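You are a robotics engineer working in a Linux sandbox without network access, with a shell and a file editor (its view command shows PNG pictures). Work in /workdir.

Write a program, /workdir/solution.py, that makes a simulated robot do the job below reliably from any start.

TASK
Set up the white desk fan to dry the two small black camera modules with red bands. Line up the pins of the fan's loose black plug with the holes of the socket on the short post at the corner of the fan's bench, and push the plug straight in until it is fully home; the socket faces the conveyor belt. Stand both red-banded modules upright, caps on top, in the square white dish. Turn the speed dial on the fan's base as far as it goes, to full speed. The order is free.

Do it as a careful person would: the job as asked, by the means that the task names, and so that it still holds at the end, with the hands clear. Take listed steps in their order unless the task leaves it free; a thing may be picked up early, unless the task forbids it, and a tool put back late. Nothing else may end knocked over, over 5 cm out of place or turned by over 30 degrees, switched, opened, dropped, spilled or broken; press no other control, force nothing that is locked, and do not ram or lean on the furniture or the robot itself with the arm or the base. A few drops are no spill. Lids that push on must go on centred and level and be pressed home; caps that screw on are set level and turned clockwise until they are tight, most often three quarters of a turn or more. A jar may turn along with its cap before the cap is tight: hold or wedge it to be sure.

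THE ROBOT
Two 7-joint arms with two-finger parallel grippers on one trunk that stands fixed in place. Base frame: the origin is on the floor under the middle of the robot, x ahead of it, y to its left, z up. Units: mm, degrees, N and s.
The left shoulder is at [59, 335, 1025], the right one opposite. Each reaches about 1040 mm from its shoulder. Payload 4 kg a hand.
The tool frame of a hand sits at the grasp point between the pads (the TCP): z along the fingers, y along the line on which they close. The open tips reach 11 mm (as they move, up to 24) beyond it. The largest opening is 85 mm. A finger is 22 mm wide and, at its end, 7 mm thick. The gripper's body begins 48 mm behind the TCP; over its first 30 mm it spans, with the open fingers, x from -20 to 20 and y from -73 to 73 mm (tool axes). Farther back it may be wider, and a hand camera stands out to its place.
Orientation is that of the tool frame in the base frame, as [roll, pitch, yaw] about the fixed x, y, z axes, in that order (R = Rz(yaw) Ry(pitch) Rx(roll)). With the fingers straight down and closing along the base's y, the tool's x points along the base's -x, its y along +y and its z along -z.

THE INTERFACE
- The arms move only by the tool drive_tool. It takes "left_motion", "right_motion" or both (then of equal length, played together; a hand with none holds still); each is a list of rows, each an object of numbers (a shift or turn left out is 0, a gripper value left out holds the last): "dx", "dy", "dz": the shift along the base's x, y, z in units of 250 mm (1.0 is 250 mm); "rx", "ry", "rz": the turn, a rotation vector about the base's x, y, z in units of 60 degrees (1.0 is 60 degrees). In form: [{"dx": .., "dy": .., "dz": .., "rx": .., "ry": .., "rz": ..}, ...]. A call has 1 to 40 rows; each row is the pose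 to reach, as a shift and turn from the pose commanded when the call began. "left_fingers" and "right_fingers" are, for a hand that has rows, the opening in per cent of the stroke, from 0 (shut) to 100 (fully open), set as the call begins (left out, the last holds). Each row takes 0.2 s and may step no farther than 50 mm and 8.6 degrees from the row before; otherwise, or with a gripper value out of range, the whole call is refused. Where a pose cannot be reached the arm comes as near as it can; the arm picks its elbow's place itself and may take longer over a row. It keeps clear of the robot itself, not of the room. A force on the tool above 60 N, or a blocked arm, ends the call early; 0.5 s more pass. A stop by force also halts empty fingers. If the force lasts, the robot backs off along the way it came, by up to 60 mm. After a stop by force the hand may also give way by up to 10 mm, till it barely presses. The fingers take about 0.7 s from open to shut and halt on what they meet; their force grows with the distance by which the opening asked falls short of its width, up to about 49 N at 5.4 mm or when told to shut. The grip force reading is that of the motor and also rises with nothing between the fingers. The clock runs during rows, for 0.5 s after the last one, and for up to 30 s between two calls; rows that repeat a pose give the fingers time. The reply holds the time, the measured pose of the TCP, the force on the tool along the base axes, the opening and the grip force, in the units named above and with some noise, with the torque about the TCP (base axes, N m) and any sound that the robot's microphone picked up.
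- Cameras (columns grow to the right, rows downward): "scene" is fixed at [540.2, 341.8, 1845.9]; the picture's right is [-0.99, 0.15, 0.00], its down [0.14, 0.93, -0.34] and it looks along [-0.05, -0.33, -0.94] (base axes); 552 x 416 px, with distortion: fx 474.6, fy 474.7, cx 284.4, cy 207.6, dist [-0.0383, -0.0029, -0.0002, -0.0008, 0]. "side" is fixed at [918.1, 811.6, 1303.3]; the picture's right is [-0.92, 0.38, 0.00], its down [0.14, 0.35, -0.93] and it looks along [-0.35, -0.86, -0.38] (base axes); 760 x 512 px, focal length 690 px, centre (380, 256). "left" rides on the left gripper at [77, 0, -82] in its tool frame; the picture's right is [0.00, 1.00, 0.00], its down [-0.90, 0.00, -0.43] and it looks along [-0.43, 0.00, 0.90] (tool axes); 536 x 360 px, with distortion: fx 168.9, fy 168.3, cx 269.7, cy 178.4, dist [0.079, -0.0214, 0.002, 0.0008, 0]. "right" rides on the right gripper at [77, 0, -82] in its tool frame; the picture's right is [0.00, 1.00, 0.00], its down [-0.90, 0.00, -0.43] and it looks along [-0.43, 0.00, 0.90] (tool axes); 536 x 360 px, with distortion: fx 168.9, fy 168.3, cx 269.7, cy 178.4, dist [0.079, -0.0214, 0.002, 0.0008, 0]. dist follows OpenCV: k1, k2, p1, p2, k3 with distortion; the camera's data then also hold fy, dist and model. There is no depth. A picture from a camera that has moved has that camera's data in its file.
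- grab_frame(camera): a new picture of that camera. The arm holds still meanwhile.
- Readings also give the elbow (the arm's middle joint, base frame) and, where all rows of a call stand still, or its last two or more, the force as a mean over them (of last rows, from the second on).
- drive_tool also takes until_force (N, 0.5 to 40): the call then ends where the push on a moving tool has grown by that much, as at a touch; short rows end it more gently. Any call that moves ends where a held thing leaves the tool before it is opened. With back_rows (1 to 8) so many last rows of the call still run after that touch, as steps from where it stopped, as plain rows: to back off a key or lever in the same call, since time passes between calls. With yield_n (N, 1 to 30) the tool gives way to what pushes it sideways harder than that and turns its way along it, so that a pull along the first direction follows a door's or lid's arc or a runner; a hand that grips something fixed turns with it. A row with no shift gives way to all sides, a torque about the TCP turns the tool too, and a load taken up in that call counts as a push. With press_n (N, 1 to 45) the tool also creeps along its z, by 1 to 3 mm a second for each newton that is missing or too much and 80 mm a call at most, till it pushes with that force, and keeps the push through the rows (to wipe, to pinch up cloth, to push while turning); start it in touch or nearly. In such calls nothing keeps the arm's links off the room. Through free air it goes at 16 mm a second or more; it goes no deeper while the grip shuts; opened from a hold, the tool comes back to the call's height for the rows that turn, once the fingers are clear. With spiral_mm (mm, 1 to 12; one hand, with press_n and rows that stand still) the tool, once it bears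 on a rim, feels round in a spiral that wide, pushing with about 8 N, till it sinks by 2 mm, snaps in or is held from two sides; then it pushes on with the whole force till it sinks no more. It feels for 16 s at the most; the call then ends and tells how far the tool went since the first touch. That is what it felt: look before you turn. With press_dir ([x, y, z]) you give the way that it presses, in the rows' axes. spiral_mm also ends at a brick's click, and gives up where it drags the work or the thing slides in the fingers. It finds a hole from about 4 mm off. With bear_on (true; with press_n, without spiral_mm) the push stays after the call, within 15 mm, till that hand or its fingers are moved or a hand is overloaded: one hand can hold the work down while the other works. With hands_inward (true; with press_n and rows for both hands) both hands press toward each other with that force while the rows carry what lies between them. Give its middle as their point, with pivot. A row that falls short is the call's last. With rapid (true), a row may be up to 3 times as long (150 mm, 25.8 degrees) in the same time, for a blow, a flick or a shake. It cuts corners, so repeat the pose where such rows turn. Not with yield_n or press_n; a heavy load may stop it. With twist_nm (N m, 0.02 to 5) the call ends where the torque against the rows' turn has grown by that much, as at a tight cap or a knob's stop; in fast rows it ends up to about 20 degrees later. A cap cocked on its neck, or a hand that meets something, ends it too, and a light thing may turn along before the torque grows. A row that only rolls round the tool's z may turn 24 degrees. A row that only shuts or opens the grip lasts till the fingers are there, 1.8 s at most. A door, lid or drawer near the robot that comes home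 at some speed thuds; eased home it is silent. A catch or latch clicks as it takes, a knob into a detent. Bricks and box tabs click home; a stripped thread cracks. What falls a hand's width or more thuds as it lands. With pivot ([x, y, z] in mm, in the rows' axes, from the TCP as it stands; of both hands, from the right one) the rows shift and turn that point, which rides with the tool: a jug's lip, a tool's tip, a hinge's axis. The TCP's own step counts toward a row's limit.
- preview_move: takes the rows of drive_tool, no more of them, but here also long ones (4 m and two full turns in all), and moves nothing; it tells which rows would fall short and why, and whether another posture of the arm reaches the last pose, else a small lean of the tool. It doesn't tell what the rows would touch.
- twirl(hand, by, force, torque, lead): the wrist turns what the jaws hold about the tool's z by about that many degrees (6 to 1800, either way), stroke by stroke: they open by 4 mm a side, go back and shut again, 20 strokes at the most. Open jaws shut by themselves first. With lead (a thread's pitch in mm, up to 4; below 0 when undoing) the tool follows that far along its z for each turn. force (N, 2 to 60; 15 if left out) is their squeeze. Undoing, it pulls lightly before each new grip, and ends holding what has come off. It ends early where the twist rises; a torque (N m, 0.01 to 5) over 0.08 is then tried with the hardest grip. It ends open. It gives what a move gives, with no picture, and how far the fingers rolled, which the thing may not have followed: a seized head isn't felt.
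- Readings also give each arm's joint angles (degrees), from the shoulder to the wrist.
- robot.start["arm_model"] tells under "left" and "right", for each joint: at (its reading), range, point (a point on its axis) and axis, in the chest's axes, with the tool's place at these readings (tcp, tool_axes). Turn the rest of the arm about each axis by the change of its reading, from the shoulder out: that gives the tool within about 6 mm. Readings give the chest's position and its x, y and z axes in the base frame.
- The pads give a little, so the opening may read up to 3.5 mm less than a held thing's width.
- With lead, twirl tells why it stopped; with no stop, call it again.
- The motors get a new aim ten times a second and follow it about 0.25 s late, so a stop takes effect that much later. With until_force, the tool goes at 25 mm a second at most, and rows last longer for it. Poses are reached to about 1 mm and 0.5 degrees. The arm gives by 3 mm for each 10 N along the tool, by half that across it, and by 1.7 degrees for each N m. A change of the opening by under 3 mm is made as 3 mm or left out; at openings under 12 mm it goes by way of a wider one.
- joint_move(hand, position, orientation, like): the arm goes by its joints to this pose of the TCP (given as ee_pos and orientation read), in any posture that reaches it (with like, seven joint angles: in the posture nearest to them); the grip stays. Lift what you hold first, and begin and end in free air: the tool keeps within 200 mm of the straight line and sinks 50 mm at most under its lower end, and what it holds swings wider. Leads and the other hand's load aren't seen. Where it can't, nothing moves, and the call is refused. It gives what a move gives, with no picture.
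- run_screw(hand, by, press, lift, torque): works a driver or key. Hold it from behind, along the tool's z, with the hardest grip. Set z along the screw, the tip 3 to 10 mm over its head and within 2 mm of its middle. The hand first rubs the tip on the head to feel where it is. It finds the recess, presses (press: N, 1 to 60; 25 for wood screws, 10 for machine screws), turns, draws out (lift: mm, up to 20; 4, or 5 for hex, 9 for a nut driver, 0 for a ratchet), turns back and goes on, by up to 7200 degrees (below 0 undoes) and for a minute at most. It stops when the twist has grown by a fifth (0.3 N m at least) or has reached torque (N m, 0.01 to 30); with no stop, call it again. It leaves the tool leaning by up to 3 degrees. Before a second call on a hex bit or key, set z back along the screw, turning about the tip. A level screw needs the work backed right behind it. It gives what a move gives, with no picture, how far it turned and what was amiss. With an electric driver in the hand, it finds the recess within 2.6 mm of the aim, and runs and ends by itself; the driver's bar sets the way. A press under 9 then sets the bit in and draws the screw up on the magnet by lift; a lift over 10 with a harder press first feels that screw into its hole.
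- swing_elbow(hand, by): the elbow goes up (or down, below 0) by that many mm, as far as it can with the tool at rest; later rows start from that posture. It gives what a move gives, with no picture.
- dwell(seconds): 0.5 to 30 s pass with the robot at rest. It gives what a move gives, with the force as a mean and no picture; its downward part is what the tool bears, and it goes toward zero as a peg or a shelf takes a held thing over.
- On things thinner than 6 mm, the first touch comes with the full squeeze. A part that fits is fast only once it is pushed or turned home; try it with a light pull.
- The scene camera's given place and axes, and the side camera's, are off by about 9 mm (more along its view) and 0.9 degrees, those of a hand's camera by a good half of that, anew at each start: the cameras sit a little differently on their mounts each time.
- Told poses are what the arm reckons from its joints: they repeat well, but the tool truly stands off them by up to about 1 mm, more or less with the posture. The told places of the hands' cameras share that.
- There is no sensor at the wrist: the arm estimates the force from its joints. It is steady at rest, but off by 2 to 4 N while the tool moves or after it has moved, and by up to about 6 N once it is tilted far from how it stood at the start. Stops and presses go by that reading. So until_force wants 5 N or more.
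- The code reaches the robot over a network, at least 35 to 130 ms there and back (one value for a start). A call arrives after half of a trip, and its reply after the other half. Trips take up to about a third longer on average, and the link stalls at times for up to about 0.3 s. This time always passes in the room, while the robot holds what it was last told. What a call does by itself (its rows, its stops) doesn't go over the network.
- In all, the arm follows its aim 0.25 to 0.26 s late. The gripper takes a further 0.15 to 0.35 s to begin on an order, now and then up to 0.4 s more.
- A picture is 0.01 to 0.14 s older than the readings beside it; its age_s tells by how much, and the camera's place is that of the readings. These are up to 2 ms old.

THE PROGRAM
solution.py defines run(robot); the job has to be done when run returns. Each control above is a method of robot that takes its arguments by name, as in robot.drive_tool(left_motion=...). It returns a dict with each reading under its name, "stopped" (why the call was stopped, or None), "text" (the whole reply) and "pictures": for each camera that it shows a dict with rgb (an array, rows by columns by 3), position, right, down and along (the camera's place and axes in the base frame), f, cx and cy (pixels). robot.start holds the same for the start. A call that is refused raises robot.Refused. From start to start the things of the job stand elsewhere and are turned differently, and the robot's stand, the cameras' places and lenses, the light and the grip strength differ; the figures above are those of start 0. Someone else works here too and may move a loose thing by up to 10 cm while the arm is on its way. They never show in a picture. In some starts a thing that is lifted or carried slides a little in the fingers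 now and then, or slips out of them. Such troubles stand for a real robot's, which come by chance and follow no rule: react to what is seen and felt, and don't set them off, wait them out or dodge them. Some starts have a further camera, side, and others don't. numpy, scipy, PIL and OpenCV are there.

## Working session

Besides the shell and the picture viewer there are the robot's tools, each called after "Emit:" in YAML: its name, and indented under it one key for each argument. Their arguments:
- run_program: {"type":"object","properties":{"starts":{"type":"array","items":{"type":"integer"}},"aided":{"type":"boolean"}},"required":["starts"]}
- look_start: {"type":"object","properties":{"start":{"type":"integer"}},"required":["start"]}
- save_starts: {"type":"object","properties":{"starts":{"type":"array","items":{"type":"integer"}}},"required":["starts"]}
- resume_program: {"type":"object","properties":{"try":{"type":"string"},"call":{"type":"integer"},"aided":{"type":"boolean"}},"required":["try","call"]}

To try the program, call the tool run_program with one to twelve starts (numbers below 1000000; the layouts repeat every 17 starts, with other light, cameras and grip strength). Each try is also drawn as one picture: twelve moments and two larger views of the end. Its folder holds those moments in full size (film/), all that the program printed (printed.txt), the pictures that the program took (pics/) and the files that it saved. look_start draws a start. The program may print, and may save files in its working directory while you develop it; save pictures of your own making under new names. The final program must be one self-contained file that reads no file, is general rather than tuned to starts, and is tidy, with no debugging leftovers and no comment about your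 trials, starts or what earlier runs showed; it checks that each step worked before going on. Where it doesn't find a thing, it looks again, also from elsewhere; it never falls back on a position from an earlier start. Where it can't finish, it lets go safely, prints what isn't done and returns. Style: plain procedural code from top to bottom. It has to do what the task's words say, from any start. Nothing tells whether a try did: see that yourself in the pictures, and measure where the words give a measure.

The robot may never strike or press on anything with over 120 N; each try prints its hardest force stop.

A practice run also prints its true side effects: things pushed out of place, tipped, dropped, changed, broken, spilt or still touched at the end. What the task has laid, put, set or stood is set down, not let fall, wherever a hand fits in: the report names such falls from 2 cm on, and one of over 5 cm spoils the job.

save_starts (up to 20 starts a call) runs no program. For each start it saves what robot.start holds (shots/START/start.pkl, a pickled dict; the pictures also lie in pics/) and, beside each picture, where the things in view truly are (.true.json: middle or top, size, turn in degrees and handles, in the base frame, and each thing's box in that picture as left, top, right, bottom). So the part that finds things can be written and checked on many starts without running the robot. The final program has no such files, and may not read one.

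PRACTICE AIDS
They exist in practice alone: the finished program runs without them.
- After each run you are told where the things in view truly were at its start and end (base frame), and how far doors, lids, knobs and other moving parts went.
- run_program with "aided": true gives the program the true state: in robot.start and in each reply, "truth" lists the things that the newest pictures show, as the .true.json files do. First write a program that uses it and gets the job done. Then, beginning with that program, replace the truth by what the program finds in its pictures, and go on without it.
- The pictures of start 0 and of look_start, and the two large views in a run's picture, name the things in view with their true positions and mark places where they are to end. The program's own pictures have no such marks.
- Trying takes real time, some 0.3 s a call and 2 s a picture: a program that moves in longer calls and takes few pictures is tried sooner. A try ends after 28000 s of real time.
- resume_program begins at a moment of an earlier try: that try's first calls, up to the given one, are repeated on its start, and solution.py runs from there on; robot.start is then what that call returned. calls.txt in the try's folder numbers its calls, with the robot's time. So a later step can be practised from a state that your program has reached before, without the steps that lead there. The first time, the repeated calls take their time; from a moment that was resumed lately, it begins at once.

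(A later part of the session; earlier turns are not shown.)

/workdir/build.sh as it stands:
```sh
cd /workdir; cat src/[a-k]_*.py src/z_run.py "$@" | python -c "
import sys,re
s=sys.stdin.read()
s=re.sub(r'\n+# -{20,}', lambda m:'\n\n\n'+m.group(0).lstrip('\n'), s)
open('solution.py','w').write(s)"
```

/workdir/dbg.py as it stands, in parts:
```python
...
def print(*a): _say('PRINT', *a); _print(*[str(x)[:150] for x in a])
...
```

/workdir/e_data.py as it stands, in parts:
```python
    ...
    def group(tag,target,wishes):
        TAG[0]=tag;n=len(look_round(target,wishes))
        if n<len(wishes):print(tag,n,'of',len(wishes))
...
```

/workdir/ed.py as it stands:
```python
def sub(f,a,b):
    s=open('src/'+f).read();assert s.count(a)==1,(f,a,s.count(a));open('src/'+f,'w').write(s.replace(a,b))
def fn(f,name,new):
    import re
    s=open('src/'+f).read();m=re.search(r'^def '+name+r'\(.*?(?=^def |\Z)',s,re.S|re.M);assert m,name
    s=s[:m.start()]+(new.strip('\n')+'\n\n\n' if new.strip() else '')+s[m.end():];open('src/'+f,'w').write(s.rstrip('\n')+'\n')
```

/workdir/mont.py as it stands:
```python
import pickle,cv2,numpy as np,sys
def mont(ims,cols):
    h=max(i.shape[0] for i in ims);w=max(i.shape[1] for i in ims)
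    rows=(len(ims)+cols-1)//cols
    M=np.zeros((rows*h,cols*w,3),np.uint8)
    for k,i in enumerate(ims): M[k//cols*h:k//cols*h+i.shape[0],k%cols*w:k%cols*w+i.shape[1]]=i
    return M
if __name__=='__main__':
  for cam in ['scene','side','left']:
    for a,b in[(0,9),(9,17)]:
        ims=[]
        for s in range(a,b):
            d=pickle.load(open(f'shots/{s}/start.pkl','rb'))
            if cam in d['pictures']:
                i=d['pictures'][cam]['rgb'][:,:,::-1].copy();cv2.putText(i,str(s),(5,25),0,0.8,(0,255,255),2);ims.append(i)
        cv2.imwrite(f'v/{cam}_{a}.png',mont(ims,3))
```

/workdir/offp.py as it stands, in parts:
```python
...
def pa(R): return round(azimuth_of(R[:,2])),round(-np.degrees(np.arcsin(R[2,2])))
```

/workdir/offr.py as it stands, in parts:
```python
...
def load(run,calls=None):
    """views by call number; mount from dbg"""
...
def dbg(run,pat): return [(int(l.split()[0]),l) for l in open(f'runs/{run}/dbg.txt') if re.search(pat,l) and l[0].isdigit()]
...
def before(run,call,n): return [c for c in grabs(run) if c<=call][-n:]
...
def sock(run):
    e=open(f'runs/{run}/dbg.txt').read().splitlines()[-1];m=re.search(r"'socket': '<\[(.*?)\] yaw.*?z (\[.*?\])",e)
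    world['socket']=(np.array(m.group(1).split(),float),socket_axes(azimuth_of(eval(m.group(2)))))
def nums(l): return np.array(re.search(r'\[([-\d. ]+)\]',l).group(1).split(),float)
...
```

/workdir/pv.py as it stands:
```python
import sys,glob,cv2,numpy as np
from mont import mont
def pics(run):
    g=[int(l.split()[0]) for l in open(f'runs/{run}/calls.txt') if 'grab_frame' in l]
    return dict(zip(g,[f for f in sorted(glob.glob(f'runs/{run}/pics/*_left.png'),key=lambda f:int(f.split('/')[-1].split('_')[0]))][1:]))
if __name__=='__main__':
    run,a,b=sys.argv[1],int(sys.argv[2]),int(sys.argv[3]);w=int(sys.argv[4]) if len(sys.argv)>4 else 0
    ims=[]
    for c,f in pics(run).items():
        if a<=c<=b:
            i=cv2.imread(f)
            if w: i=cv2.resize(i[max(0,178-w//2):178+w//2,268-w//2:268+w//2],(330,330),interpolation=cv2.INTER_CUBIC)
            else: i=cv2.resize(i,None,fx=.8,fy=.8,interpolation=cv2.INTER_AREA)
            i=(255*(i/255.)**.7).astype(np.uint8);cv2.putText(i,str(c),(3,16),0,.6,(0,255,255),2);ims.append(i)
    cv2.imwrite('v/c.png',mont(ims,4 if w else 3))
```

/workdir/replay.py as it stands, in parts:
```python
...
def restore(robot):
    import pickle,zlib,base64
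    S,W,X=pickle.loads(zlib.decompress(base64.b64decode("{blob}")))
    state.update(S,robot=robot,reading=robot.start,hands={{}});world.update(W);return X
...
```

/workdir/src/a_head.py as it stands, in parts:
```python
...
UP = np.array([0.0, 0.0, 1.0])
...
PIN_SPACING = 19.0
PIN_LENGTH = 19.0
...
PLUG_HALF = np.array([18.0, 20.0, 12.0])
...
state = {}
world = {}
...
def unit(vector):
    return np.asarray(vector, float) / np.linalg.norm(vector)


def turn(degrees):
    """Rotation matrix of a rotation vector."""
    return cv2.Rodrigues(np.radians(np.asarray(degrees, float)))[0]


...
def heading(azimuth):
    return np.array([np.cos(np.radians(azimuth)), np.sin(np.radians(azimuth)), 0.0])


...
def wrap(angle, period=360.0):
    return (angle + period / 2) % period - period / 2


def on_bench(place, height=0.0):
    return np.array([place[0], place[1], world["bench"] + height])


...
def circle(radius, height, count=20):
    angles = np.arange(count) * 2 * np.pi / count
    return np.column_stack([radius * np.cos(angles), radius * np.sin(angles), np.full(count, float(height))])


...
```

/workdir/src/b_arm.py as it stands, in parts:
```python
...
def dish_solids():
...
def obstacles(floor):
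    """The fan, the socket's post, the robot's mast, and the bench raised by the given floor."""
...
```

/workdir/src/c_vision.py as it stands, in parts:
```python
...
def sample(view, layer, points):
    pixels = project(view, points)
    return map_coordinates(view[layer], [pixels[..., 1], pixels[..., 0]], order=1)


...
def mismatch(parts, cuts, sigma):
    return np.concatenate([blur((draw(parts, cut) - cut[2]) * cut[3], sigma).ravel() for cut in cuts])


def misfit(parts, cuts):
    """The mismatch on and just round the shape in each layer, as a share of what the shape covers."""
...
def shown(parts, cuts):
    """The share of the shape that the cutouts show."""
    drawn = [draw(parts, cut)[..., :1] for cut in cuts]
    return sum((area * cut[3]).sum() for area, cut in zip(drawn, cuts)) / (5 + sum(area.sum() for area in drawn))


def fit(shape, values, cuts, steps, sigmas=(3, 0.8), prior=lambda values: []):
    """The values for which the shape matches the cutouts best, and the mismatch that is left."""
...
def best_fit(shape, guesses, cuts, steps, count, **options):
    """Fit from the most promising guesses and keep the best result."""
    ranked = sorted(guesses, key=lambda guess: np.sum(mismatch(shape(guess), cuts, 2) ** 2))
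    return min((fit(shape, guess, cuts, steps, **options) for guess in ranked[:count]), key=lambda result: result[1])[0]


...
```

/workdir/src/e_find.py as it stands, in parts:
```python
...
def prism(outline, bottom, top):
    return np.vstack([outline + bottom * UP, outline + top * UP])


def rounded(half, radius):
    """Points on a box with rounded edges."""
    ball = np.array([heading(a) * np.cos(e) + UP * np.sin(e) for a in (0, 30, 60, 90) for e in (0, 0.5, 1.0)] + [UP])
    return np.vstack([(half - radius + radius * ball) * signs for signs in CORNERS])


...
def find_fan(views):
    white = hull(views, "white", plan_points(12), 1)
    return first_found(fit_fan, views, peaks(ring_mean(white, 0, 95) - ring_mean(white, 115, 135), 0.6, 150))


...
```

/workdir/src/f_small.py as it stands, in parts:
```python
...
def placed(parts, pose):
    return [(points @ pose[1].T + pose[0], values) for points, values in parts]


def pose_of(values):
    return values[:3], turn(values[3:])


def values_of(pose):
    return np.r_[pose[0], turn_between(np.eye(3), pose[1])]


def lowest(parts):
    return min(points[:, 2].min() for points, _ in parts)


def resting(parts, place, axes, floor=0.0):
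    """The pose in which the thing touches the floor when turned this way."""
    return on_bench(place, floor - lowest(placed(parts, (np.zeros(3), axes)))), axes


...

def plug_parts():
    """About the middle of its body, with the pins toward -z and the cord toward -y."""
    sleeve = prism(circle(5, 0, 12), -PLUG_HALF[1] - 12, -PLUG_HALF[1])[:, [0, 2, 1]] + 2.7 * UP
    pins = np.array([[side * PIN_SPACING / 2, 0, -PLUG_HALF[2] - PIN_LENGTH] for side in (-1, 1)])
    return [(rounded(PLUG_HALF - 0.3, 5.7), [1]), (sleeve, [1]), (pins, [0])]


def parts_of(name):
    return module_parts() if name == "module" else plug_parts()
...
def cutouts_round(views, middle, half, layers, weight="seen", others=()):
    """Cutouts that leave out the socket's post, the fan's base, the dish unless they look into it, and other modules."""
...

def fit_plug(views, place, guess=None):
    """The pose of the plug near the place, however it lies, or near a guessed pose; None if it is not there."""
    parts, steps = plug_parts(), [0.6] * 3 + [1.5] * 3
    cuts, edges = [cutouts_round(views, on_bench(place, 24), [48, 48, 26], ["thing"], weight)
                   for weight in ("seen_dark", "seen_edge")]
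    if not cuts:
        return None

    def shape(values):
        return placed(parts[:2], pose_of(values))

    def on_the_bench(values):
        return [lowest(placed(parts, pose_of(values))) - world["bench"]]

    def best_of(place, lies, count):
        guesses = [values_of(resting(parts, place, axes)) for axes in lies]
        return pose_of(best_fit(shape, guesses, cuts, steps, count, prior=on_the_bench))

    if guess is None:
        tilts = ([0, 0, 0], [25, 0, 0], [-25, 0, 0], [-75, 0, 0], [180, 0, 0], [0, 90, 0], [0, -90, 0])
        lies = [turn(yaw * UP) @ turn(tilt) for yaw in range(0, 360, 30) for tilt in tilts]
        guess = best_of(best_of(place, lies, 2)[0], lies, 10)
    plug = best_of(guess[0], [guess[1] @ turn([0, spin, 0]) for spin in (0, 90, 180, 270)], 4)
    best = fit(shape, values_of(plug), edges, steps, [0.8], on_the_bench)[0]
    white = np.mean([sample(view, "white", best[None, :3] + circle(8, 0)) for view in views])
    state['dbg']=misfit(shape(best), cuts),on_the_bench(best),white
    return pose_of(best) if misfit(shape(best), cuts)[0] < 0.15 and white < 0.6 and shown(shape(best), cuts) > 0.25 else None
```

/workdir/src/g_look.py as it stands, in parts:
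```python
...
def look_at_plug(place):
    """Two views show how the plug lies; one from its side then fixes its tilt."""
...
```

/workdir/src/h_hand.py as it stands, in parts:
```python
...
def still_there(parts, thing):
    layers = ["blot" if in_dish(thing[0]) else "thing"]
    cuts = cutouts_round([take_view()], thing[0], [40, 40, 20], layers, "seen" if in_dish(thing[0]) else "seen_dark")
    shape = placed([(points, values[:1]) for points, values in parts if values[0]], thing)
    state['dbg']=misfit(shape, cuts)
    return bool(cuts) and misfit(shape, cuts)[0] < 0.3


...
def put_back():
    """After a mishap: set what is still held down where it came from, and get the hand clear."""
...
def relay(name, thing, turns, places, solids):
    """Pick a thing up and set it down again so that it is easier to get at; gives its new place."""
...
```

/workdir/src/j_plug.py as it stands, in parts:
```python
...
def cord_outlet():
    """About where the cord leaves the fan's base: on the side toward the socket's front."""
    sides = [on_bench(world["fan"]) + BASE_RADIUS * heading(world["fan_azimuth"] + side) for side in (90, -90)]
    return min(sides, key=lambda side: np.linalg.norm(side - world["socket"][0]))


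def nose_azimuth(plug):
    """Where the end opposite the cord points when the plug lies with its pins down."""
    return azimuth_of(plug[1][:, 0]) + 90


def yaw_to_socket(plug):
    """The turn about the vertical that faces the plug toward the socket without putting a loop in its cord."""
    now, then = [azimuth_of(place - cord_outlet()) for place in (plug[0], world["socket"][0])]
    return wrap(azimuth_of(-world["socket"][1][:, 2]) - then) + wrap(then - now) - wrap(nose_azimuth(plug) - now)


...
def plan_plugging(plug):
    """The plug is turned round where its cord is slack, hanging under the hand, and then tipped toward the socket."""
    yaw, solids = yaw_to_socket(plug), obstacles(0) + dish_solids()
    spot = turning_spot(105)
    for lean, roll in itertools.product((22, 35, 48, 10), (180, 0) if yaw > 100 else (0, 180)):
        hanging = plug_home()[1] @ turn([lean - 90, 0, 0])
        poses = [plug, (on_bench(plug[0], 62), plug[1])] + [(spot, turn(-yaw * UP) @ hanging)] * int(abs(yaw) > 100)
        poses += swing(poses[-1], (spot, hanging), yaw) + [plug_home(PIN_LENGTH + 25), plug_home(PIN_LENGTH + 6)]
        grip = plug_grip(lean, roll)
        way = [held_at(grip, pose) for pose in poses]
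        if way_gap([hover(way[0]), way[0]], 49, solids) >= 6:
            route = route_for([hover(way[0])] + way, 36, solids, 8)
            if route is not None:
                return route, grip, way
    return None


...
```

```bash
cd /workdir && cat offp.py | head -40; cat p7.py; cat replay.py; cat x_push.py | head -30
```

```text
import pickle,sys,json,glob,time
for f in sorted(glob.glob('src/[a-k]_*.py'))+['src/z_run.py']: exec(compile(open(f).read(),f,'exec'))
np.set_printoptions(precision=1,suppress=True,linewidth=170)
from fake import Fake
def load(s):
    F=Fake(s,globals());begin(F);T=F.start['truth']
    def get(n): return [t for t in T if t['name']==n]
    s=np.array(get('socket')[0]['centre']);n=heading(45);d=s[:2]+[318,-132]
    di=[t for t in get('weighing dish') if 'top' in t][0];p=get('desk fan plug')[0]
    P=Rotation.from_euler('ZXY',[p['yaw'],p['tilt'],0],degrees=True).as_matrix()
    world.update(fan=d-64.5*heading(20)[:2],dial=d,fan_azimuth=20.,socket=(s+n*11.4,socket_axes(45)),dish=np.array([*di['top'][:2],di['yaw']]),clutter=np.zeros((0,3)))
    world['free']=(plan_distance(world['fan'])>160)&(plan_distance(s)>110)&(plan_distance(world['dish'])>140)
    survey(SURVEYS[0])
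    return (np.array(p['centre'])+9.5*P[:,2],P),[(np.r_[s[:2]+o,771.],np.eye(3)) for o in([285,143],[193,192])]
def pa(R): return round(azimuth_of(R[:,2])),round(-np.degrees(np.arcsin(R[2,2])))
exec(open('offp.py').read())
for s in (12,7):
  plug,M=load(s)
  for place in [turning_spot(140),turning_spot(190),turning_spot(190)+[50,-20,0]]:
    print(s,place,np.linalg.norm((place-cord_outlet())[:2]).round(),azimuth_of(place-cord_outlet()).round())
    for tilt in (30,0,-25,-45,-70):
        row=[]
        for left in range(0,271,30):
            P=resting(plug_parts(),place,turn((225-left-90)*UP)@turn([tilt,0,0]))
            p=plan_plugging(P);row.append(f"{left}:{pa(p[2][0][1])[1] if p else '--'}")
        print('  ',tilt,' '.join(row))
"""replay(run, upto, code=None): run a program on the logged replies; returns its globals at that call."""
import pickle,cv2,sys,os,base64,zlib,numpy as np
from pv import pics
class Stop(BaseException):pass
def replay(run,upto,code=None):
    st,L=pickle.load(open(f'/workdir/runs/{run}/log.pkl','rb'));P=pics(run)
    for c,p in st['pictures'].items(): p['rgb']=cv2.imread(f'runs/{run}/pics/000_{c}.png')[...,::-1].copy()
    src=open(code or f'runs/{run}/solution.py').read().split('import pickle, time, traceback')[0]
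    G={};exec(compile(src,'sol','exec'),G)
    class R:
        start=st;i=0;n=0
        class Refused(Exception):pass
        def __getattr__(s,name):
            def f(**k):
                if s.i>=upto: raise Stop
                n,k0,o=L[s.i];s.i+=1;assert n==name,(s.i,n,name)
                if isinstance(o,str): raise s.Refused(o)
                s.n+=1
                if n=='grab_frame':
                    g=sum(1 for x in L[:s.i] if x[0]=='grab_frame');o['pictures']['left']['rgb']=cv2.imread(list(P.values())[g-1])[...,::-1].copy()
                return o
            return f
    r=R()
    try:G['run'](r)
    except Stop:
        tb=sys.exc_info()[2];G['_locals']={}
        while tb: G['_locals'][tb.tb_frame.f_code.co_name]=dict(tb.tb_frame.f_locals);tb=tb.tb_next
    return G
if __name__=='__main__':
    run,upto=sys.argv[1],int(sys.argv[2]);G=replay(run,upto)
    S={k:v for k,v in G['state'].items() if k not in('robot','hands','reading','dbg')}
    X={k:v for f in G['_locals'].values() for k,v in f.items() if k in('grip','way','plug','module','modules','others','goal')}
    blob=base64.b64encode(zlib.compress(pickle.dumps((S,G['world'],X)))).decode()
    open(f'snap_{run}_{upto}.py','w').write(f'''

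def restore(robot):
    import pickle,zlib,base64
    S,W,X=pickle.loads(zlib.decompress(base64.b64decode("{blob}")))
    state.update(S,robot=robot,reading=robot.start,hands={{}});world.update(W);return X
''');print(len(blob),list(X))


def run(robot):
    np.set_printoptions(precision=1, suppress=True, linewidth=200)
    X = restore(robot)
    holes, axes = world["socket"]
    goal = held_at(X["grip"], plug_home())
    state["aim"] = tool_pose()
    drive([shifted(goal, 20 * axes[:, 2])], step=2, rest=2, loaded=True)
    f0 = force_now()
    side = np.zeros(2)
    for short in np.arange(16, -40, -3.0):
        stop = drive([shifted(goal, axes @ np.r_[side, short])], step=2, rest=2, loaded=True)
        f = (force_now() - f0) @ axes
        print(short, side, (tool_pose()[0] - goal[0]) @ axes, f, turn_between(goal[1], tool_pose()[1]) @ axes, np.array(state["reading"]["left_moment"]) @ axes, opening_now(), "SNAP" if heard("snap") else "", (stop or "")[:30])
        side += 0.25 * f[:2] * [1, 0.5]
        if stop or f[2] > 52 or heard("snap"): break
    robot.grab_frame(camera="left")
```

```bash
cd /workdir && python - <<'E'
from ed import *
fn('f_small.py','plug_parts','''
def plug_parts():
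    """Its body, the cord's sleeve and the two pins, about the body's middle, with the pins toward -z and the cord toward -y."""
    sleeve = prism(circle(5, 0, 12), -PLUG_HALF[1] - 12, -PLUG_HALF[1])[:, [0, 2, 1]] + 2.7 * UP
    pin = np.vstack([prism(circle(2, 0, 8), 2 - PIN_LENGTH, 0), -PIN_LENGTH * UP]) - PLUG_HALF[2] * UP
    pins = [pin + [side * PIN_SPACING / 2, 0, 0] for side in (-1, 1)]
    return [(points, [1]) for points in [rounded(PLUG_HALF - 0.3, 5.7), sleeve] + pins]
''')
fn('f_small.py','fit_plug','''
def fit_plug(views, place, guess=None):
    """The pose of the plug near the place, however it lies, or near a guessed pose; None if it is not there."""
    parts, steps = plug_parts(), [0.6] * 3 + [1.5] * 3
    cuts, edges = [cutouts_round(views, on_bench(place, 24), [48, 48, 26], ["thing"], weight)
                   for weight in ("seen_dark", "seen_edge")]
    if not cuts:
        return None

    def body(values):
        return placed(parts[:2], pose_of(values))

    def on_the_bench(values):
        return [lowest(placed(parts, pose_of(values))) - world["bench"]]

    def best_of(place, lies, count):
        guesses = [values_of(resting(parts, place, axes)) for axes in lies]
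        return best_fit(body, guesses, cuts, steps, count, prior=on_the_bench)

    def doubt(values):
        """The pins tell front from back, and the plug hardly comes to rest with them slanting up."""
        slanting = -0.94 < pose_of(values)[1][2, 2] < -0.3
        return np.sum(mismatch(placed(parts, pose_of(values)), edges, 0.8) ** 2) * (1.2 if slanting else 1.0)

    if guess is None:
        tilts = ([0, 0, 0], [25, 0, 0], [-35, 0, 0], [-75, 0, 0], [180, 0, 0], [0, 90, 0], [0, -90, 0])
        lies = [turn(yaw * UP) @ turn(tilt) for yaw in range(0, 360, 30) for tilt in tilts]
        guess = pose_of(best_of(best_of(place, lies, 2), lies, 10))
    spun = [best_of(guess[0], [guess[1] @ turn([0, spin, 0])], 1) for spin in (0, 90, 180, 270)]
    best = min((fit(body, values, edges, steps, [0.8], on_the_bench)[0] for values in spun), key=doubt)
    white = np.mean([sample(view, "white", best[None, :3] + circle(8, 0)) for view in views])
    state['dbg']=misfit(body(best), cuts),white,np.array([doubt(v) for v in spun])
    return pose_of(best) if misfit(body(best), cuts)[0] < 0.15 and white < 0.6 and shown(body(best), cuts) > 0.25 else None
''')
sub('h_hand.py',"for points, values in parts if values[0]], thing)","for points, values in parts], thing)")
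E
cat > r5.py <<'E'
from offr import *
from multiprocessing import Pool
def job(a):
    run,call,place,old=a
    G=before(run,call,4);V=load(run,G);sock(run);views=[V[c] for c in G]
    world['fan']=nums(dbg(run,r'fit_fan \[')[-1 if call>470 else 1][1])
    t=time.time()
    p=fit_plug(views[:2],place)
    if p is None: return run[4:],call,None
    q=fit_plug(views,p[0],p)
    if q is None: return run[4:],call,None,state['dbg']
    z=np.array(eval(re.search(r'z (\[.*?\])',old).group(1)))
    return run[4:],call,'z %.2f %.2f old %.2f'%(p[1][2,2],q[1][2,2],z[2]),'d',q[0]-nums(old),'ang %.0f'%np.degrees(np.arccos(np.clip(unit(z)@q[1][:,2],-1,1))),state['dbg'][2].round(),round(time.time()-t,1)
if __name__=='__main__':
    J=[]
    for run in sys.argv[1:]:
        for i,(c,l) in enumerate(dbg(run,'fit_plug <')):
            if i%2: J.append((run,c,nums(l)[:2],l))
    with Pool(2) as p:
        for r in p.map(job,J): print(*r)
E
time OMP_NUM_THREADS=1 python r5.py 023_start38 015_start12 019_start12 019_start14 023_start20 023_start18 023_start22 023_start28 023_start26
```

```text
start38 389 z 0.84 0.84 old 0.84 d [0.07 0.01 0.27] ang 1 [613. 722. 807. 946.] 1.6
start38 421 z 0.71 0.71 old -0.70 d [-0.29  0.16  0.36] ang 178 [696. 957. 953. 844.] 1.6
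start38 452 z 0.73 0.73 old -0.64 d [-0.25 -0.34  0.32] ang 173 [591. 800. 816. 753.] 1.7
start38 492 z 0.74 0.73 old 0.72 d [ 0.1  -0.06 -0.12] ang 1 [ 894. 1206. 1333. 1191.] 1.6
start38 529 z 0.69 0.70 old -0.67 d [-0.08  0.11  0.19] ang 177 [1028. 1359. 1361. 1262.] 1.8
start38 575 z 0.72 0.73 old 0.73 d [ 0.11 -0.12 -0.13] ang 0 [ 936. 1231. 1375. 1256.] 1.7
start38 606 z 0.74 0.74 old 0.74 d [0.05 0.02 0.15] ang 0 [ 758. 1102. 1100.  761.] 1.9
start38 633 z 0.74 0.74 old 0.74 d [-0.02 -0.04  0.15] ang 1 [ 718. 1137. 1091.  958.] 1.8
start38 662 z 0.74 0.74 old 0.73 d [ 0.15 -0.12 -0.28] ang 1 [ 767. 1171. 1175. 1038.] 1.8
start38 694 z 0.74 0.74 old 0.75 d [0.07 0.07 0.11] ang 1 [ 865. 1337. 1291. 1129.] 1.9
start38 722 z 0.73 0.75 old 0.75 d [ 0.03 -0.01 -0.04] ang 0 [ 886. 1346. 1292. 1115.] 1.6
start38 749 z 0.77 0.75 old 0.75 d [ 0.06 -0.03  0.01] ang 1 [ 814. 1086. 1086.  944.] 1.6
start12 115 z 0.98 0.97 old 0.97 d [0.18 0.13 0.11] ang 1 [286. 305. 407. 454.] 1.8
start12 142 z 0.74 0.73 old 0.74 d [-0.26 -0.02  0.29] ang 1 [ 626.  888. 1095. 1144.] 1.6
start12 174 z 0.75 0.74 old 0.74 d [-0.11  0.18  0.01] ang 0 [ 785.  787. 1095. 1102.] 2.0
start12 201 z 0.74 0.74 old 0.74 d [-0.08  0.24  0.  ] ang 0 [667. 667. 962. 969.] 1.7
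start12 228 z 0.74 0.74 old 0.75 d [-0.15  0.22 -0.27] ang 1 [ 711.  714. 1018. 1029.] 1.7
start12 254 z 0.74 0.74 old 0.74 d [-0.08  0.21  0.1 ] ang 1 [ 701.  700. 1019. 1017.] 1.7
start12 282 z 0.76 0.75 old 0.75 d [ 0.    0.17 -0.07] ang 1 [497. 496. 805. 813.] 1.9
start12 352 z 0.76 0.76 old 0.76 d [0.07 0.24 0.22] ang 2 [446. 451. 799. 853.] 2.2
start12 384 z 0.76 0.75 old 0.76 d [0.07 0.12 0.21] ang 0 [446. 671. 785. 837.] 2.0
start12 417 z 0.76 0.76 old 0.76 d [0.15 0.17 0.25] ang 1 [427. 423. 766. 817.] 1.9
start12 450 z 0.76 0.75 old 0.76 d [0.03 0.15 0.2 ] ang 1 [446. 442. 804. 851.] 2.1
start12 115 z 0.97 0.97 old 0.97 d [0.01 0.01 0.18] ang 2 [302. 303. 426. 480.] 1.7
start12 146 z 1.00 1.00 old 1.00 d [ 0.04  0.06 -0.21] ang 1 [ 707. 1002.  940.  706.] 1.7
start12 176 z 1.00 1.00 old 1.00 d [0.04 0.12 0.11] ang 2 [472. 486. 728. 506.] 1.9
start14 117 z 1.00 0.99 old 0.99 d [ 0.18  0.19 -0.06] ang 2 [659. 825. 697. 668.] 1.7
start14 142 z 0.99 0.99 old 0.99 d [0.06 0.1  0.19] ang 1 [677. 912. 910. 682.] 1.7
start20 118 z 0.89 0.88 old 0.89 d [ 0.01 -0.03  0.06] ang 1 [609. 868. 823. 605.] 1.6
start18 341 z 0.99 0.98 old 0.98 d [0.03 0.14 0.15] ang 1 [188. 221. 297. 300.] 1.7
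start22 118 z 0.97 0.98 old 0.98 d [0.04 0.04 0.05] ang 1 [628. 738. 976. 969.] 1.7
start28 163 z 1.00 1.00 old 1.00 d [-0.04  0.06 -0.2 ] ang 1 [420. 577. 627. 418.] 1.8
start26 186 z 0.92 0.92 old 0.92 d [0.01 0.13 0.27] ang 1 [467. 715. 675. 542.] 1.8
real	0m35.166s
user	1m3.405s
sys	0m0.663s
```

```bash
cd /workdir && cat > p8.py <<'E'
exec(open('offp.py').read())
for s in (4,7,9,5):
  plug,M=load(s)
  for az,dist in [(110,255),(100,255),(110,225)]:
    place=cord_outlet()+dist*heading(az)
    print(s,place[:2],az,dist)
    for tilt in (30,0,-45):
        row=[]
        for left in range(0,241,30):
            P=resting(plug_parts(),place,turn((225-left-90)*UP)@turn([tilt,0,0]))
            p=plan_plugging(P);row.append(f"{left}:{pa(p[2][0][1])[1] if p else '--'}")
        print('  ',tilt,' '.join(row))
E
time OMP_NUM_THREADS=1 python p8.py
```

```text
4 [486.6 182.3] 110 255
   30 0:82 30:82 60:82 90:82 120:82 150:82 180:82 210:82 240:82
   0 0:68 30:68 60:68 90:68 120:68 150:68 180:68 210:68 240:68
   -45 0:-- 30:-- 60:-- 90:-- 120:23 150:23 180:23 210:-- 240:--
4 [529.5 193.8] 100 255
   30 0:82 30:82 60:82 90:82 120:82 150:82 180:82 210:82 240:82
   0 0:68 30:68 60:68 90:68 120:68 150:68 180:68 210:68 240:68
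   -45 0:-- 30:-- 60:-- 90:-- 120:23 150:23 180:-- 210:-- 240:--
4 [496.9 154.1] 110 225
   30 0:82 30:82 60:82 90:82 120:82 150:82 180:82 210:82 240:82
   0 0:68 30:68 60:68 90:68 120:68 150:68 180:68 210:68 240:68
   -45 0:-- 30:-- 60:-- 90:-- 120:23 150:23 180:23 210:-- 240:--
7 [521.6 217.3] 110 255
   30 0:82 30:82 60:82 90:82 120:82 150:82 180:82 210:82 240:82
   0 0:68 30:68 60:68 90:68 120:68 150:68 180:68 210:68 240:68
   -45 0:-- 30:-- 60:-- 90:-- 120:23 150:23 180:-- 210:-- 240:--
7 [564.5 228.8] 100 255
   30 0:82 30:82 60:82 90:82 120:82 150:82 180:82 210:82 240:82
   0 0:68 30:68 60:68 90:68 120:68 150:68 180:68 210:68 240:68
   -45 0:-- 30:-- 60:-- 90:23 120:23 150:23 180:-- 210:-- 240:--
7 [531.9 189.1] 110 225
   30 0:82 30:82 60:82 90:82 120:82 150:82 180:82 210:82 240:82
   0 0:68 30:68 60:68 90:68 120:68 150:68 180:68 210:68 240:68
   -45 0:-- 30:-- 60:-- 90:-- 120:23 150:23 180:-- 210:-- 240:--
9 [486.6 252.3] 110 255
   30 0:82 30:82 60:82 90:82 120:82 150:82 180:82 210:82 240:82
   0 0:68 30:68 60:68 90:68 120:68 150:68 180:68 210:68 240:68
   -45 0:-- 30:-- 60:-- 90:-- 120:23 150:23 180:-- 210:-- 240:--
9 [529.5 263.8] 100 255
   30 0:82 30:82 60:82 90:82 120:82 150:82 180:82 210:82 240:82
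   0 0:68 30:68 60:68 90:68 120:68 150:68 180:68 210:68 240:68
   -45 0:-- 30:-- 60:-- 90:-- 120:23 150:23 180:-- 210:-- 240:--
9 [496.9 224.1] 110 225
   30 0:82 30:82 60:82 90:82 120:82 150:82 180:82 210:82 240:82
   0 0:68 30:68 60:68 90:68 120:68 150:68 180:68 210:68 240:68
   -45 0:-- 30:-- 60:-- 90:-- 120:23 150:23 180:-- 210:-- 240:--
5 [557.6 182.3] 110 255
   30 0:82 30:82 60:82 90:82 120:82 150:82 180:82 210:82 240:82
   0 0:68 30:68 60:68 90:68 120:68 150:68 180:68 210:68 240:68
   -45 0:-- 30:-- 60:-- 90:-- 120:23 150:23 180:-- 210:-- 240:--
5 [600.5 193.8] 100 255
   30 0:82 30:82 60:82 90:82 120:82 150:82 180:82 210:82 240:82
   0 0:68 30:68 60:68 90:68 120:68 150:68 180:68 210:68 240:68
   -45 0:-- 30:-- 60:-- 90:23 120:23 150:23 180:-- 210:-- 240:--
5 [567.9 154.1] 110 225
   30 0:82 30:82 60:82 90:82 120:82 150:82 180:82 210:82 240:82
   0 0:68 30:68 60:68 90:68 120:68 150:68 180:68 210:68 240:68
   -45 0:-- 30:-- 60:-- 90:-- 120:23 150:23 180:-- 210:-- 240:--
real	0m47.212s
user	0m47.148s
sys	0m0.052s
```

```bash
cd /workdir && OMP_NUM_THREADS=1 timeout 500 python replay.py 023_start38 389; ls runs/023_start38/pics | head -3; python - <<'E'
import cv2,numpy as np
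from pv import pics
P=pics('023_start38')
ims=[cv2.imread(P[c]) for c in (372,375,410,434)]
cv2.imwrite('v/c.png',(255*(np.vstack([np.hstack(ims[:2]),np.hstack(ims[2:])])/255.)**.7).astype(np.uint8))
E
```

```text
stand_modules: the dish has moved
stand_modules: the dish has moved
stand_modules: the dish has moved
stand_modules: the dish has moved
stand_modules: the dish has moved
stand_modules: the dish has moved
stand_modules: the dish has moved
331472 ['plug', 'way', 'goal']
000_left.json
000_left.png
000_right.json
```

View /workdir/v/c.png

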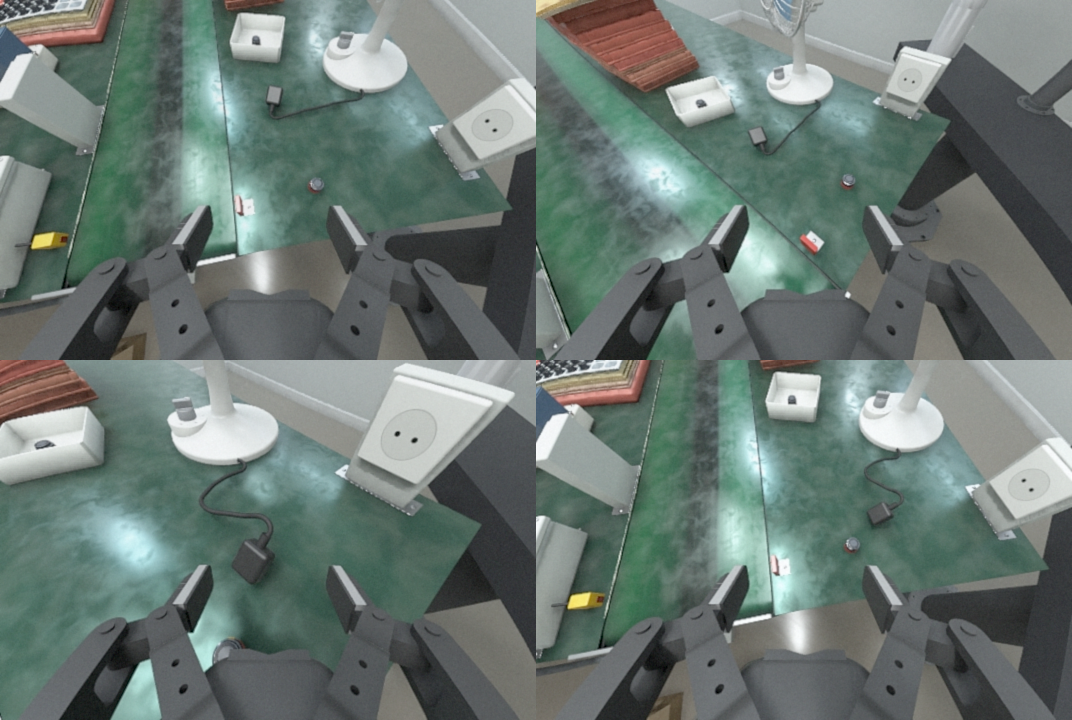

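```bash
cd /workdir && cat > x_relay.py <<'E'


def run(robot):
    np.set_printoptions(precision=1, suppress=True, linewidth=200)
    X = restore(robot)
    plug = X['plug']
    for az, dist, left in TRIALS:
        yaw, noseward = yaw_to_socket(plug), nose_azimuth(plug)
        tilt = wrap(np.degrees(np.arctan2(*plug[1][2, 1:])) + 80) - 80
        level = resting(plug_parts(), plug[0], turn((noseward - 90) * UP) @ turn([tilt, 0, 0]))
        turns = [(noseward + 180, min(tumble, 20 - tilt), yaw - left) for tumble in (120, 80, 45) if tilt < -30]
        turns += [(noseward + end, 0, yaw - left) for end in (180, 0)]
        try:
            end = relay("plug", level, turns, [cord_outlet() + dist * heading(az)], obstacles(-3) + dish_solids())
        except Trouble as t:
            print(az, dist, left, t); put_back(); continue
        plug = look_at_plug(end)
        print(az, dist, left, 'put', end, 'is', plug[0], 'yaw', round(yaw_to_socket(plug)), 'tilt', round(np.degrees(np.arctan2(*plug[1][2, 1:]))), 'plan', plan_plugging(plug) is not None)
E
(echo; echo "TRIALS=[(110,250,115)]") > x_par.py; bash build.sh snap_023_start38_389.py x_par.py x_relay.py
```

```text
(no output)
```

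Emit:
resume_program:
  try: "023_start38"
  call: 389

```text
start 38: the program ran to its end; ended at 1030 s after 43 calls; force stops 0; side effects: none; picture: runs/024_start38/film.png
truly, at the start (base frame, mm): desk fan plug middle [724.0, 90.0, 778.0], turned -159.0 degrees; socket middle [352.0, -1.0, 845.0], turned 135.0 degrees; red-banded reject module middle [636.0, 141.0, 770.0], turned 135.0 degrees; weighing dish top [882.0, -59.0, 763.0], turned -152.0 degrees; red-banded reject module middle [544.0, 191.0, 770.0], turned 135.0 degrees; desk fan speed dial middle [669.0, -133.0, 807.0], turned to 0.0 degrees (shut 0.0, open 120.0); desk fan vanes middle [643.0, -143.0, 1025.0], turned to -0.0 degrees (shut 0.0, open 180.0); desk fan middle [604.0, -157.0, 959.0], turned 110.0 degrees
truly, at the end (base frame, mm): desk fan plug middle [488.0, 181.0, 780.0], turned -8.0 degrees; socket middle [352.0, -1.0, 845.0], turned 135.0 degrees; red-banded reject module middle [882.0, -46.0, 774.0], turned 155.0 degrees; weighing dish top [882.0, -59.0, 763.0], turned -152.0 degrees; red-banded reject module middle [533.0, 225.0, 770.0], turned 76.0 degrees; desk fan speed dial middle [669.0, -133.0, 807.0], turned to 0.0 degrees (shut 0.0, open 120.0); round cap middle [533.0, 224.0, 777.0], turned 78.0 degrees; desk fan cord middle [549.0, 55.0, 771.0]; desk fan middle [604.0, -157.0, 959.0], turned 110.0 degrees
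truly, parts that move: desk fan speed dial turns from 0 (shut) to 120 (open) degrees: 0 at the start, 0 to 0 on the way, 0 at the end; desk fan vanes turns from 0 (shut) to 180 (open) degrees: -0 at the start, -0 to -0 on the way, 0 at the end; belt speed dial turns from 0 (shut) to 180 (open) degrees: 0 at the start, 0 to 0 on the way, 0 at the end; belt main switch turns from 0 (shut) to 90 (open) degrees: 0 at the start, 0 to 0 on the way, 0 at the end; belt stop button slides from 0 (shut) to 4 (open) mm: -0 at the start, -0 to -0 on the way, -0 at the end; emergency stop knob slides from 0 (shut) to 7 (open) mm: 0 at the start, 0 to 0 on the way, 0 at the end; belt start button slides from 0 (shut) to 4 (open) mm: -0 at the start, -0 to -0 on the way, -0 at the end
110 250 115 put [488.8 176.7 786.2] is [488.1 175.9 787.7] yaw 144 tilt 24 plan True
```

```bash
cd /workdir && cat > r6.py <<'E'
from offr import *
from multiprocessing import Pool
def job(run):
    out=[]
    try: fan=nums(dbg(run,'fit_knob')[0][1]) ; c0=dbg(run,'fit_knob')[0][0]
    except Exception: return run,None
    fan=nums([l for c,l in dbg(run,r'fit_fan \[') if c==c0][0])
    calls=[c for c,l in dbg(run,'plug_places')][:3]+[dbg(run,'fit_dish')[0][0]]
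    for c in calls:
        G=before(run,c,3);V=load(run,G)
        f=find_fan([V[g] for g in G]);out.append(None if f is None else (round(float(np.linalg.norm(f-fan)),1),round(float(state['dbg'][0]),2)))
    return run,out
if __name__=='__main__':
    with Pool(2) as p:
        for r in p.map(job,[d[5:] for d in sorted(glob.glob('runs/01[59]_*')+glob.glob('runs/023_*'))]): print(*r)
E
time OMP_NUM_THREADS=1 python r6.py; sed -i 's/for lean, roll in itertools.product((22, 35, 48, 10)/for lean, roll in itertools.product((22, 35, 48, 10, 0)/' src/j_plug.py; sed -i 's/for s in (4,7,9,5)/for s in (4,7)/; s/\[(110,255),(100,255),(110,225)\]/[(110,250),(110,285)]/; s/(30,0,-45)/(-45,)/' p8.py; python p8.py
```

```text
015_start10 [(3.2, 0.06), (3.1, 0.07)]
015_start12 [(4.0, 0.07), (3.5, 0.06), (3.4, 0.06), (3.5, 0.05)]
015_start13 [(1.5, 0.07), (2.0, 0.07), (2.2, 0.07)]
015_start3 [(0.9, 0.07), (1.5, 0.07), (1.2, 0.07)]
015_start4 [(5.8, 0.07), (6.3, 0.07)]
015_start5 [(4.0, 0.07), (4.1, 0.07), (4.2, 0.07)]
015_start6 [(1.6, 0.11), (1.8, 0.11)]
015_start7 [(1.4, 0.06), (1.3, 0.06)]
015_start8 [(5.4, 0.13), (4.9, 0.13)]
015_start9 [(1.2, 0.06), (1.2, 0.06)]
019_start11 [(1.3, 0.06), (1.1, 0.06), (1.5, 0.05)]
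019_start12 [(4.5, 0.05), (4.8, 0.06), (4.7, 0.06)]
019_start14 [(1.4, 0.08), (1.5, 0.08), (1.4, 0.09)]
019_start15 [(2.7, 0.06), (2.7, 0.07)]
019_start3 [(0.6, 0.07), (0.6, 0.07)]
019_start38 [(2.9, 0.06), (3.6, 0.06), (3.3, 0.05), (3.2, 0.06)]
019_start8 [(4.1, 0.13), (4.5, 0.13)]
023_start18 [(4.1, 0.11), (2.1, 0.11)]
023_start20 [(0.1, 0.07), (0.8, 0.07)]
023_start22 [(3.7, 0.06), (3.3, 0.06)]
023_start25 [(3.8, 0.06), (3.6, 0.07)]
023_start26 [(1.6, 0.07), (0.7, 0.07)]
023_start28 [(3.5, 0.05), (3.4, 0.05)]
023_start31 [(1.6, 0.09), (1.9, 0.1)]
023_start38 [(0.7, 0.06), (1.0, 0.06), (50.7, 0.08), (0.9, 0.06)]
4 [488.3 177.6] 110 250
   -45 0:45 30:45 60:-- 90:-- 120:23 150:23 180:23 210:-- 240:--
4 [476.3 210.5] 110 285
   -45 0:45 30:-- 60:-- 90:-- 120:23 150:23 180:23 210:-- 240:--
7 [523.3 212.6] 110 250
   -45 0:45 30:-- 60:-- 90:-- 120:23 150:23 180:-- 210:-- 240:--
7 [511.3 245.5] 110 285
   -45 0:45 30:-- 60:-- 90:-- 120:23 150:23 180:-- 210:-- 240:--
real	0m7.059s
user	0m12.123s
sys	0m0.668s
```

```bash
cd /workdir && sed -i 's/(22, 35, 48, 10, 0)/(22, 35, 48, 10)/' src/j_plug.py && cat > r7.py <<'E'
import pickle,glob,re,sys,numpy as np
from scipy.spatial.transform import Rotation
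for d in sys.argv[1:]:
    st,L=pickle.load(open(d+'/log.pkl','rb'));print(d)
    row=None
    for i,(name,k,o) in enumerate(L):
        if isinstance(o,str) or name!='drive_tool': continue
        f=k.get('left_fingers')
        if f is not None and abs(f*.85-21.5)<.1:
            z=Rotation.from_euler('xyz',o['left_orientation'],degrees=True).as_matrix()[:,2]
            row=[f"  {i+1} pitch {-np.degrees(np.arcsin(z[2])):.0f} z{o['left_ee_pos'][2]:.0f}:"]
        elif f is not None and row: 
            print(*row,'| open',*re.findall(r'heard: \w+',o['text']));row=None
        if row: row.append(f"{o['left_width']:.1f}/{o['left_gripper_force']:.0f}"+(' LEFT@%.0f'%o['left_ee_pos'][2] if 'left the tool' in (o['stopped'] or '') else '')+''.join(' '+x[7:].upper() for x in re.findall(r'heard: \w+',o['text'])))
E
python r7.py runs/019_* runs/023_*
```

```text
runs/019_start11
  65 pitch 65 z792: 25.1/16 25.1/16 25.1/16 25.1/16 25.1/16 | open
  84 pitch 65 z793: 25.5/20 25.5/20 25.5/21 25.5/21 25.5/20 | open
runs/019_start12
  62 pitch 50 z795: 24.8/27 24.8/27 24.3/23 24.3/23 24.0/24 | open
  79 pitch 60 z795: 25.9/32 25.9/32 25.9/33 25.9/32 25.9/32 | open
runs/019_start14
  63 pitch 65 z794: 26.0/30 26.0/31 26.0/31 26.0/30 26.0/30 | open
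  81 pitch 60 z793: 25.7/30 25.7/30 25.7/30 25.7/30 25.7/30 | open
runs/019_start15
  62 pitch 65 z792: 25.6/19 25.6/19 25.6/19 25.6/18 25.6/19 | open
  80 pitch 65 z792: 25.3/19 25.3/19 25.3/18 25.3/18 25.3/18 | open
runs/019_start3
  63 pitch 65 z794: 25.2/17 25.2/17 25.2/17 25.2/16 25.2/17 | open
  81 pitch 55 z792: 25.2/17 25.2/17 25.2/17 25.2/17 25.2/16 | open
runs/019_start38
  60 pitch 50 z799: 24.8/20 24.8/20 24.8/20 24.8/20 24.8/20 | open
  78 pitch 45 z793: 25.2/17 21.6/0 LEFT@849 | open
  112 pitch 45 z793: 25.2/17 25.2/17 24.4/20 24.4/20 24.4/20 | open
runs/019_start8
  64 pitch 65 z793: 25.2/17 25.2/17 25.2/17 25.2/17 25.2/17 | open
  83 pitch 65 z793: 25.2/17 25.2/16 25.2/17 25.2/16 25.2/17 | open
runs/023_start18
  61 pitch 60 z795: 25.5/17 25.5/18 25.5/17 25.5/17 25.5/18 | open
  79 pitch 55 z795: 25.5/22 25.5/21 25.5/21 25.5/21 25.5/21 25.5/21 25.5/21 | open
  116 pitch 55 z793: 25.2/16 25.2/16 25.2/16 25.2/16 25.2/16 25.2/16 25.2/16 | open
  154 pitch 55 z796: 26.1/21 26.1/21 26.1/21 26.1/20 26.1/21 26.1/21 26.1/21 | open
  193 pitch 55 z795: 24.9/16 24.9/16 24.9/16 24.9/16 24.9/16 24.9/16 24.9/16 | open
  232 pitch 55 z795: 25.5/20 25.5/20 25.5/20 25.5/20 25.5/20 25.5/20 25.5/21 | open
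  270 pitch 55 z794: 25.5/20 25.5/21 25.5/20 25.5/20 25.5/20 25.5/20 25.5/21 | open
  309 pitch 55 z796: 25.2/16 25.2/16 25.2/16 25.2/16 25.2/16 25.2/16 25.2/16 | open
  436 pitch 55 z794: 25.5/21 25.5/21 25.5/21 25.5/20 25.5/21 25.5/20 25.5/20 | open
  473 pitch 55 z795: 25.5/18 25.5/18 25.5/18 25.5/18 25.5/18 25.5/18 25.5/18 | open
  512 pitch 55 z794: 25.2/16 25.2/16 25.2/16 25.2/16 25.2/16 25.2/16 25.2/16 | open
runs/023_start20
  64 pitch 65 z796: 24.3/16 24.3/17 24.3/17 24.3/17 24.3/17 | open
  82 pitch 60 z794: 26.1/22 26.1/21 26.1/21 26.1/21 26.1/22 | open
runs/023_start22
  61 pitch 65 z793: 25.3/20 25.3/20 25.3/20 25.3/19 25.3/20 | open
  80 pitch 65 z793: 25.3/19 25.3/19 25.3/20 25.3/20 25.3/20 | open
runs/023_start25
  61 pitch 65 z794: 25.2/22 25.2/23 25.2/22 25.2/21 25.2/21 | open
  79 pitch 65 z794: 25.2/22 25.2/22 25.2/22 25.2/22 25.2/22 | open
runs/023_start26
  67 pitch 65 z794: 25.7/19 25.7/19 25.7/18 25.7/18 25.7/18 | open
  86 pitch 65 z793: 25.7/21 22.1/0 LEFT@850 | open
  115 pitch 65 z793: 25.2/17 25.2/16 21.6/0 LEFT@850 | open
  147 pitch 65 z793: 25.2/16 25.2/16 24.5/16 24.5/16 24.5/16 24.5/16 | open
runs/023_start28
  66 pitch 65 z794: 25.2/16 21.5/0 LEFT@851 | open
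  107 pitch 65 z794: 25.2/16 25.2/17 25.2/17 25.2/17 25.2/16 | open
  126 pitch 65 z793: 25.2/17 25.2/17 25.2/17 25.2/16 25.2/17 | open
runs/023_start31
  62 pitch 65 z794: 25.9/17 25.9/17 25.9/17 25.9/17 25.9/17 | open
  80 pitch 60 z793: 25.9/17 25.9/17 21.2/0 LEFT@850 | open
  111 pitch 85 z790: 25.2/17 25.2/18 25.2/18 25.2/17 25.2/18 25.2/17 | open
  138 pitch 57 z792: 24.8/17 24.8/16 24.8/17 24.8/17 24.8/17 24.8/18 24.8/18 | open
  160 pitch 60 z794: 25.6/17 25.6/17 25.6/17 25.6/17 25.6/17 | open
runs/023_start38
  62 pitch 50 z800: 24.8/20 24.8/20 24.8/20 24.8/20 24.8/20 | open
  80 pitch 45 z793: 25.2/17 25.2/17 25.2/17 25.2/16 24.8/21 24.8/21 24.8/21 | open
  120 pitch 45 z793: 24.8/17 24.8/15 24.8/16 24.8/17 24.8/17 24.8/17 24.8/16 | open
  161 pitch 45 z794: 24.8/16 24.8/17 24.8/17 24.8/17 24.8/20 20.9/0 LEFT@829 21.6/1 21.6/3 | open
  198 pitch 45 z793: 25.2/21 25.2/20 25.2/20 25.2/20 24.4/19 24.4/19 24.4/19 | open
  235 pitch 45 z793: 25.2/16 25.2/16 25.2/16 25.2/16 24.4/21 POP 24.4/21 24.4/21 | open heard: snap
  276 pitch 45 z794: 25.2/17 25.2/16 24.8/20 24.8/20 24.8/20 22.0/0 LEFT@824 22.0/0 22.0/0 | open
  313 pitch 85 z790: 25.2/17 25.2/16 25.2/17 25.2/17 25.2/16 25.2/16 25.2/17 | open
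  335 pitch 57 z790: 25.2/21 25.2/20 25.2/21 25.2/20 25.2/21 25.2/21 25.2/21 | open
  356 pitch 45 z793: 25.2/16 25.2/16 24.8/20 24.8/20 POP 24.8/19 24.8/20 24.8/20 | open heard: snap
  848 pitch 45 z794: 25.2/17 25.2/17 23.9/21 23.9/20 23.9/21 23.9/20 23.9/20 23.9/20 | open
  884 pitch 45 z793: 25.2/17 25.2/17 25.2/16 25.2/16 25.2/16 25.2/17 24.4/20 | open
  920 pitch 45 z793: 25.2/21 25.2/20 25.2/20 25.2/20 25.2/19 25.2/20 25.2/19 | open
```

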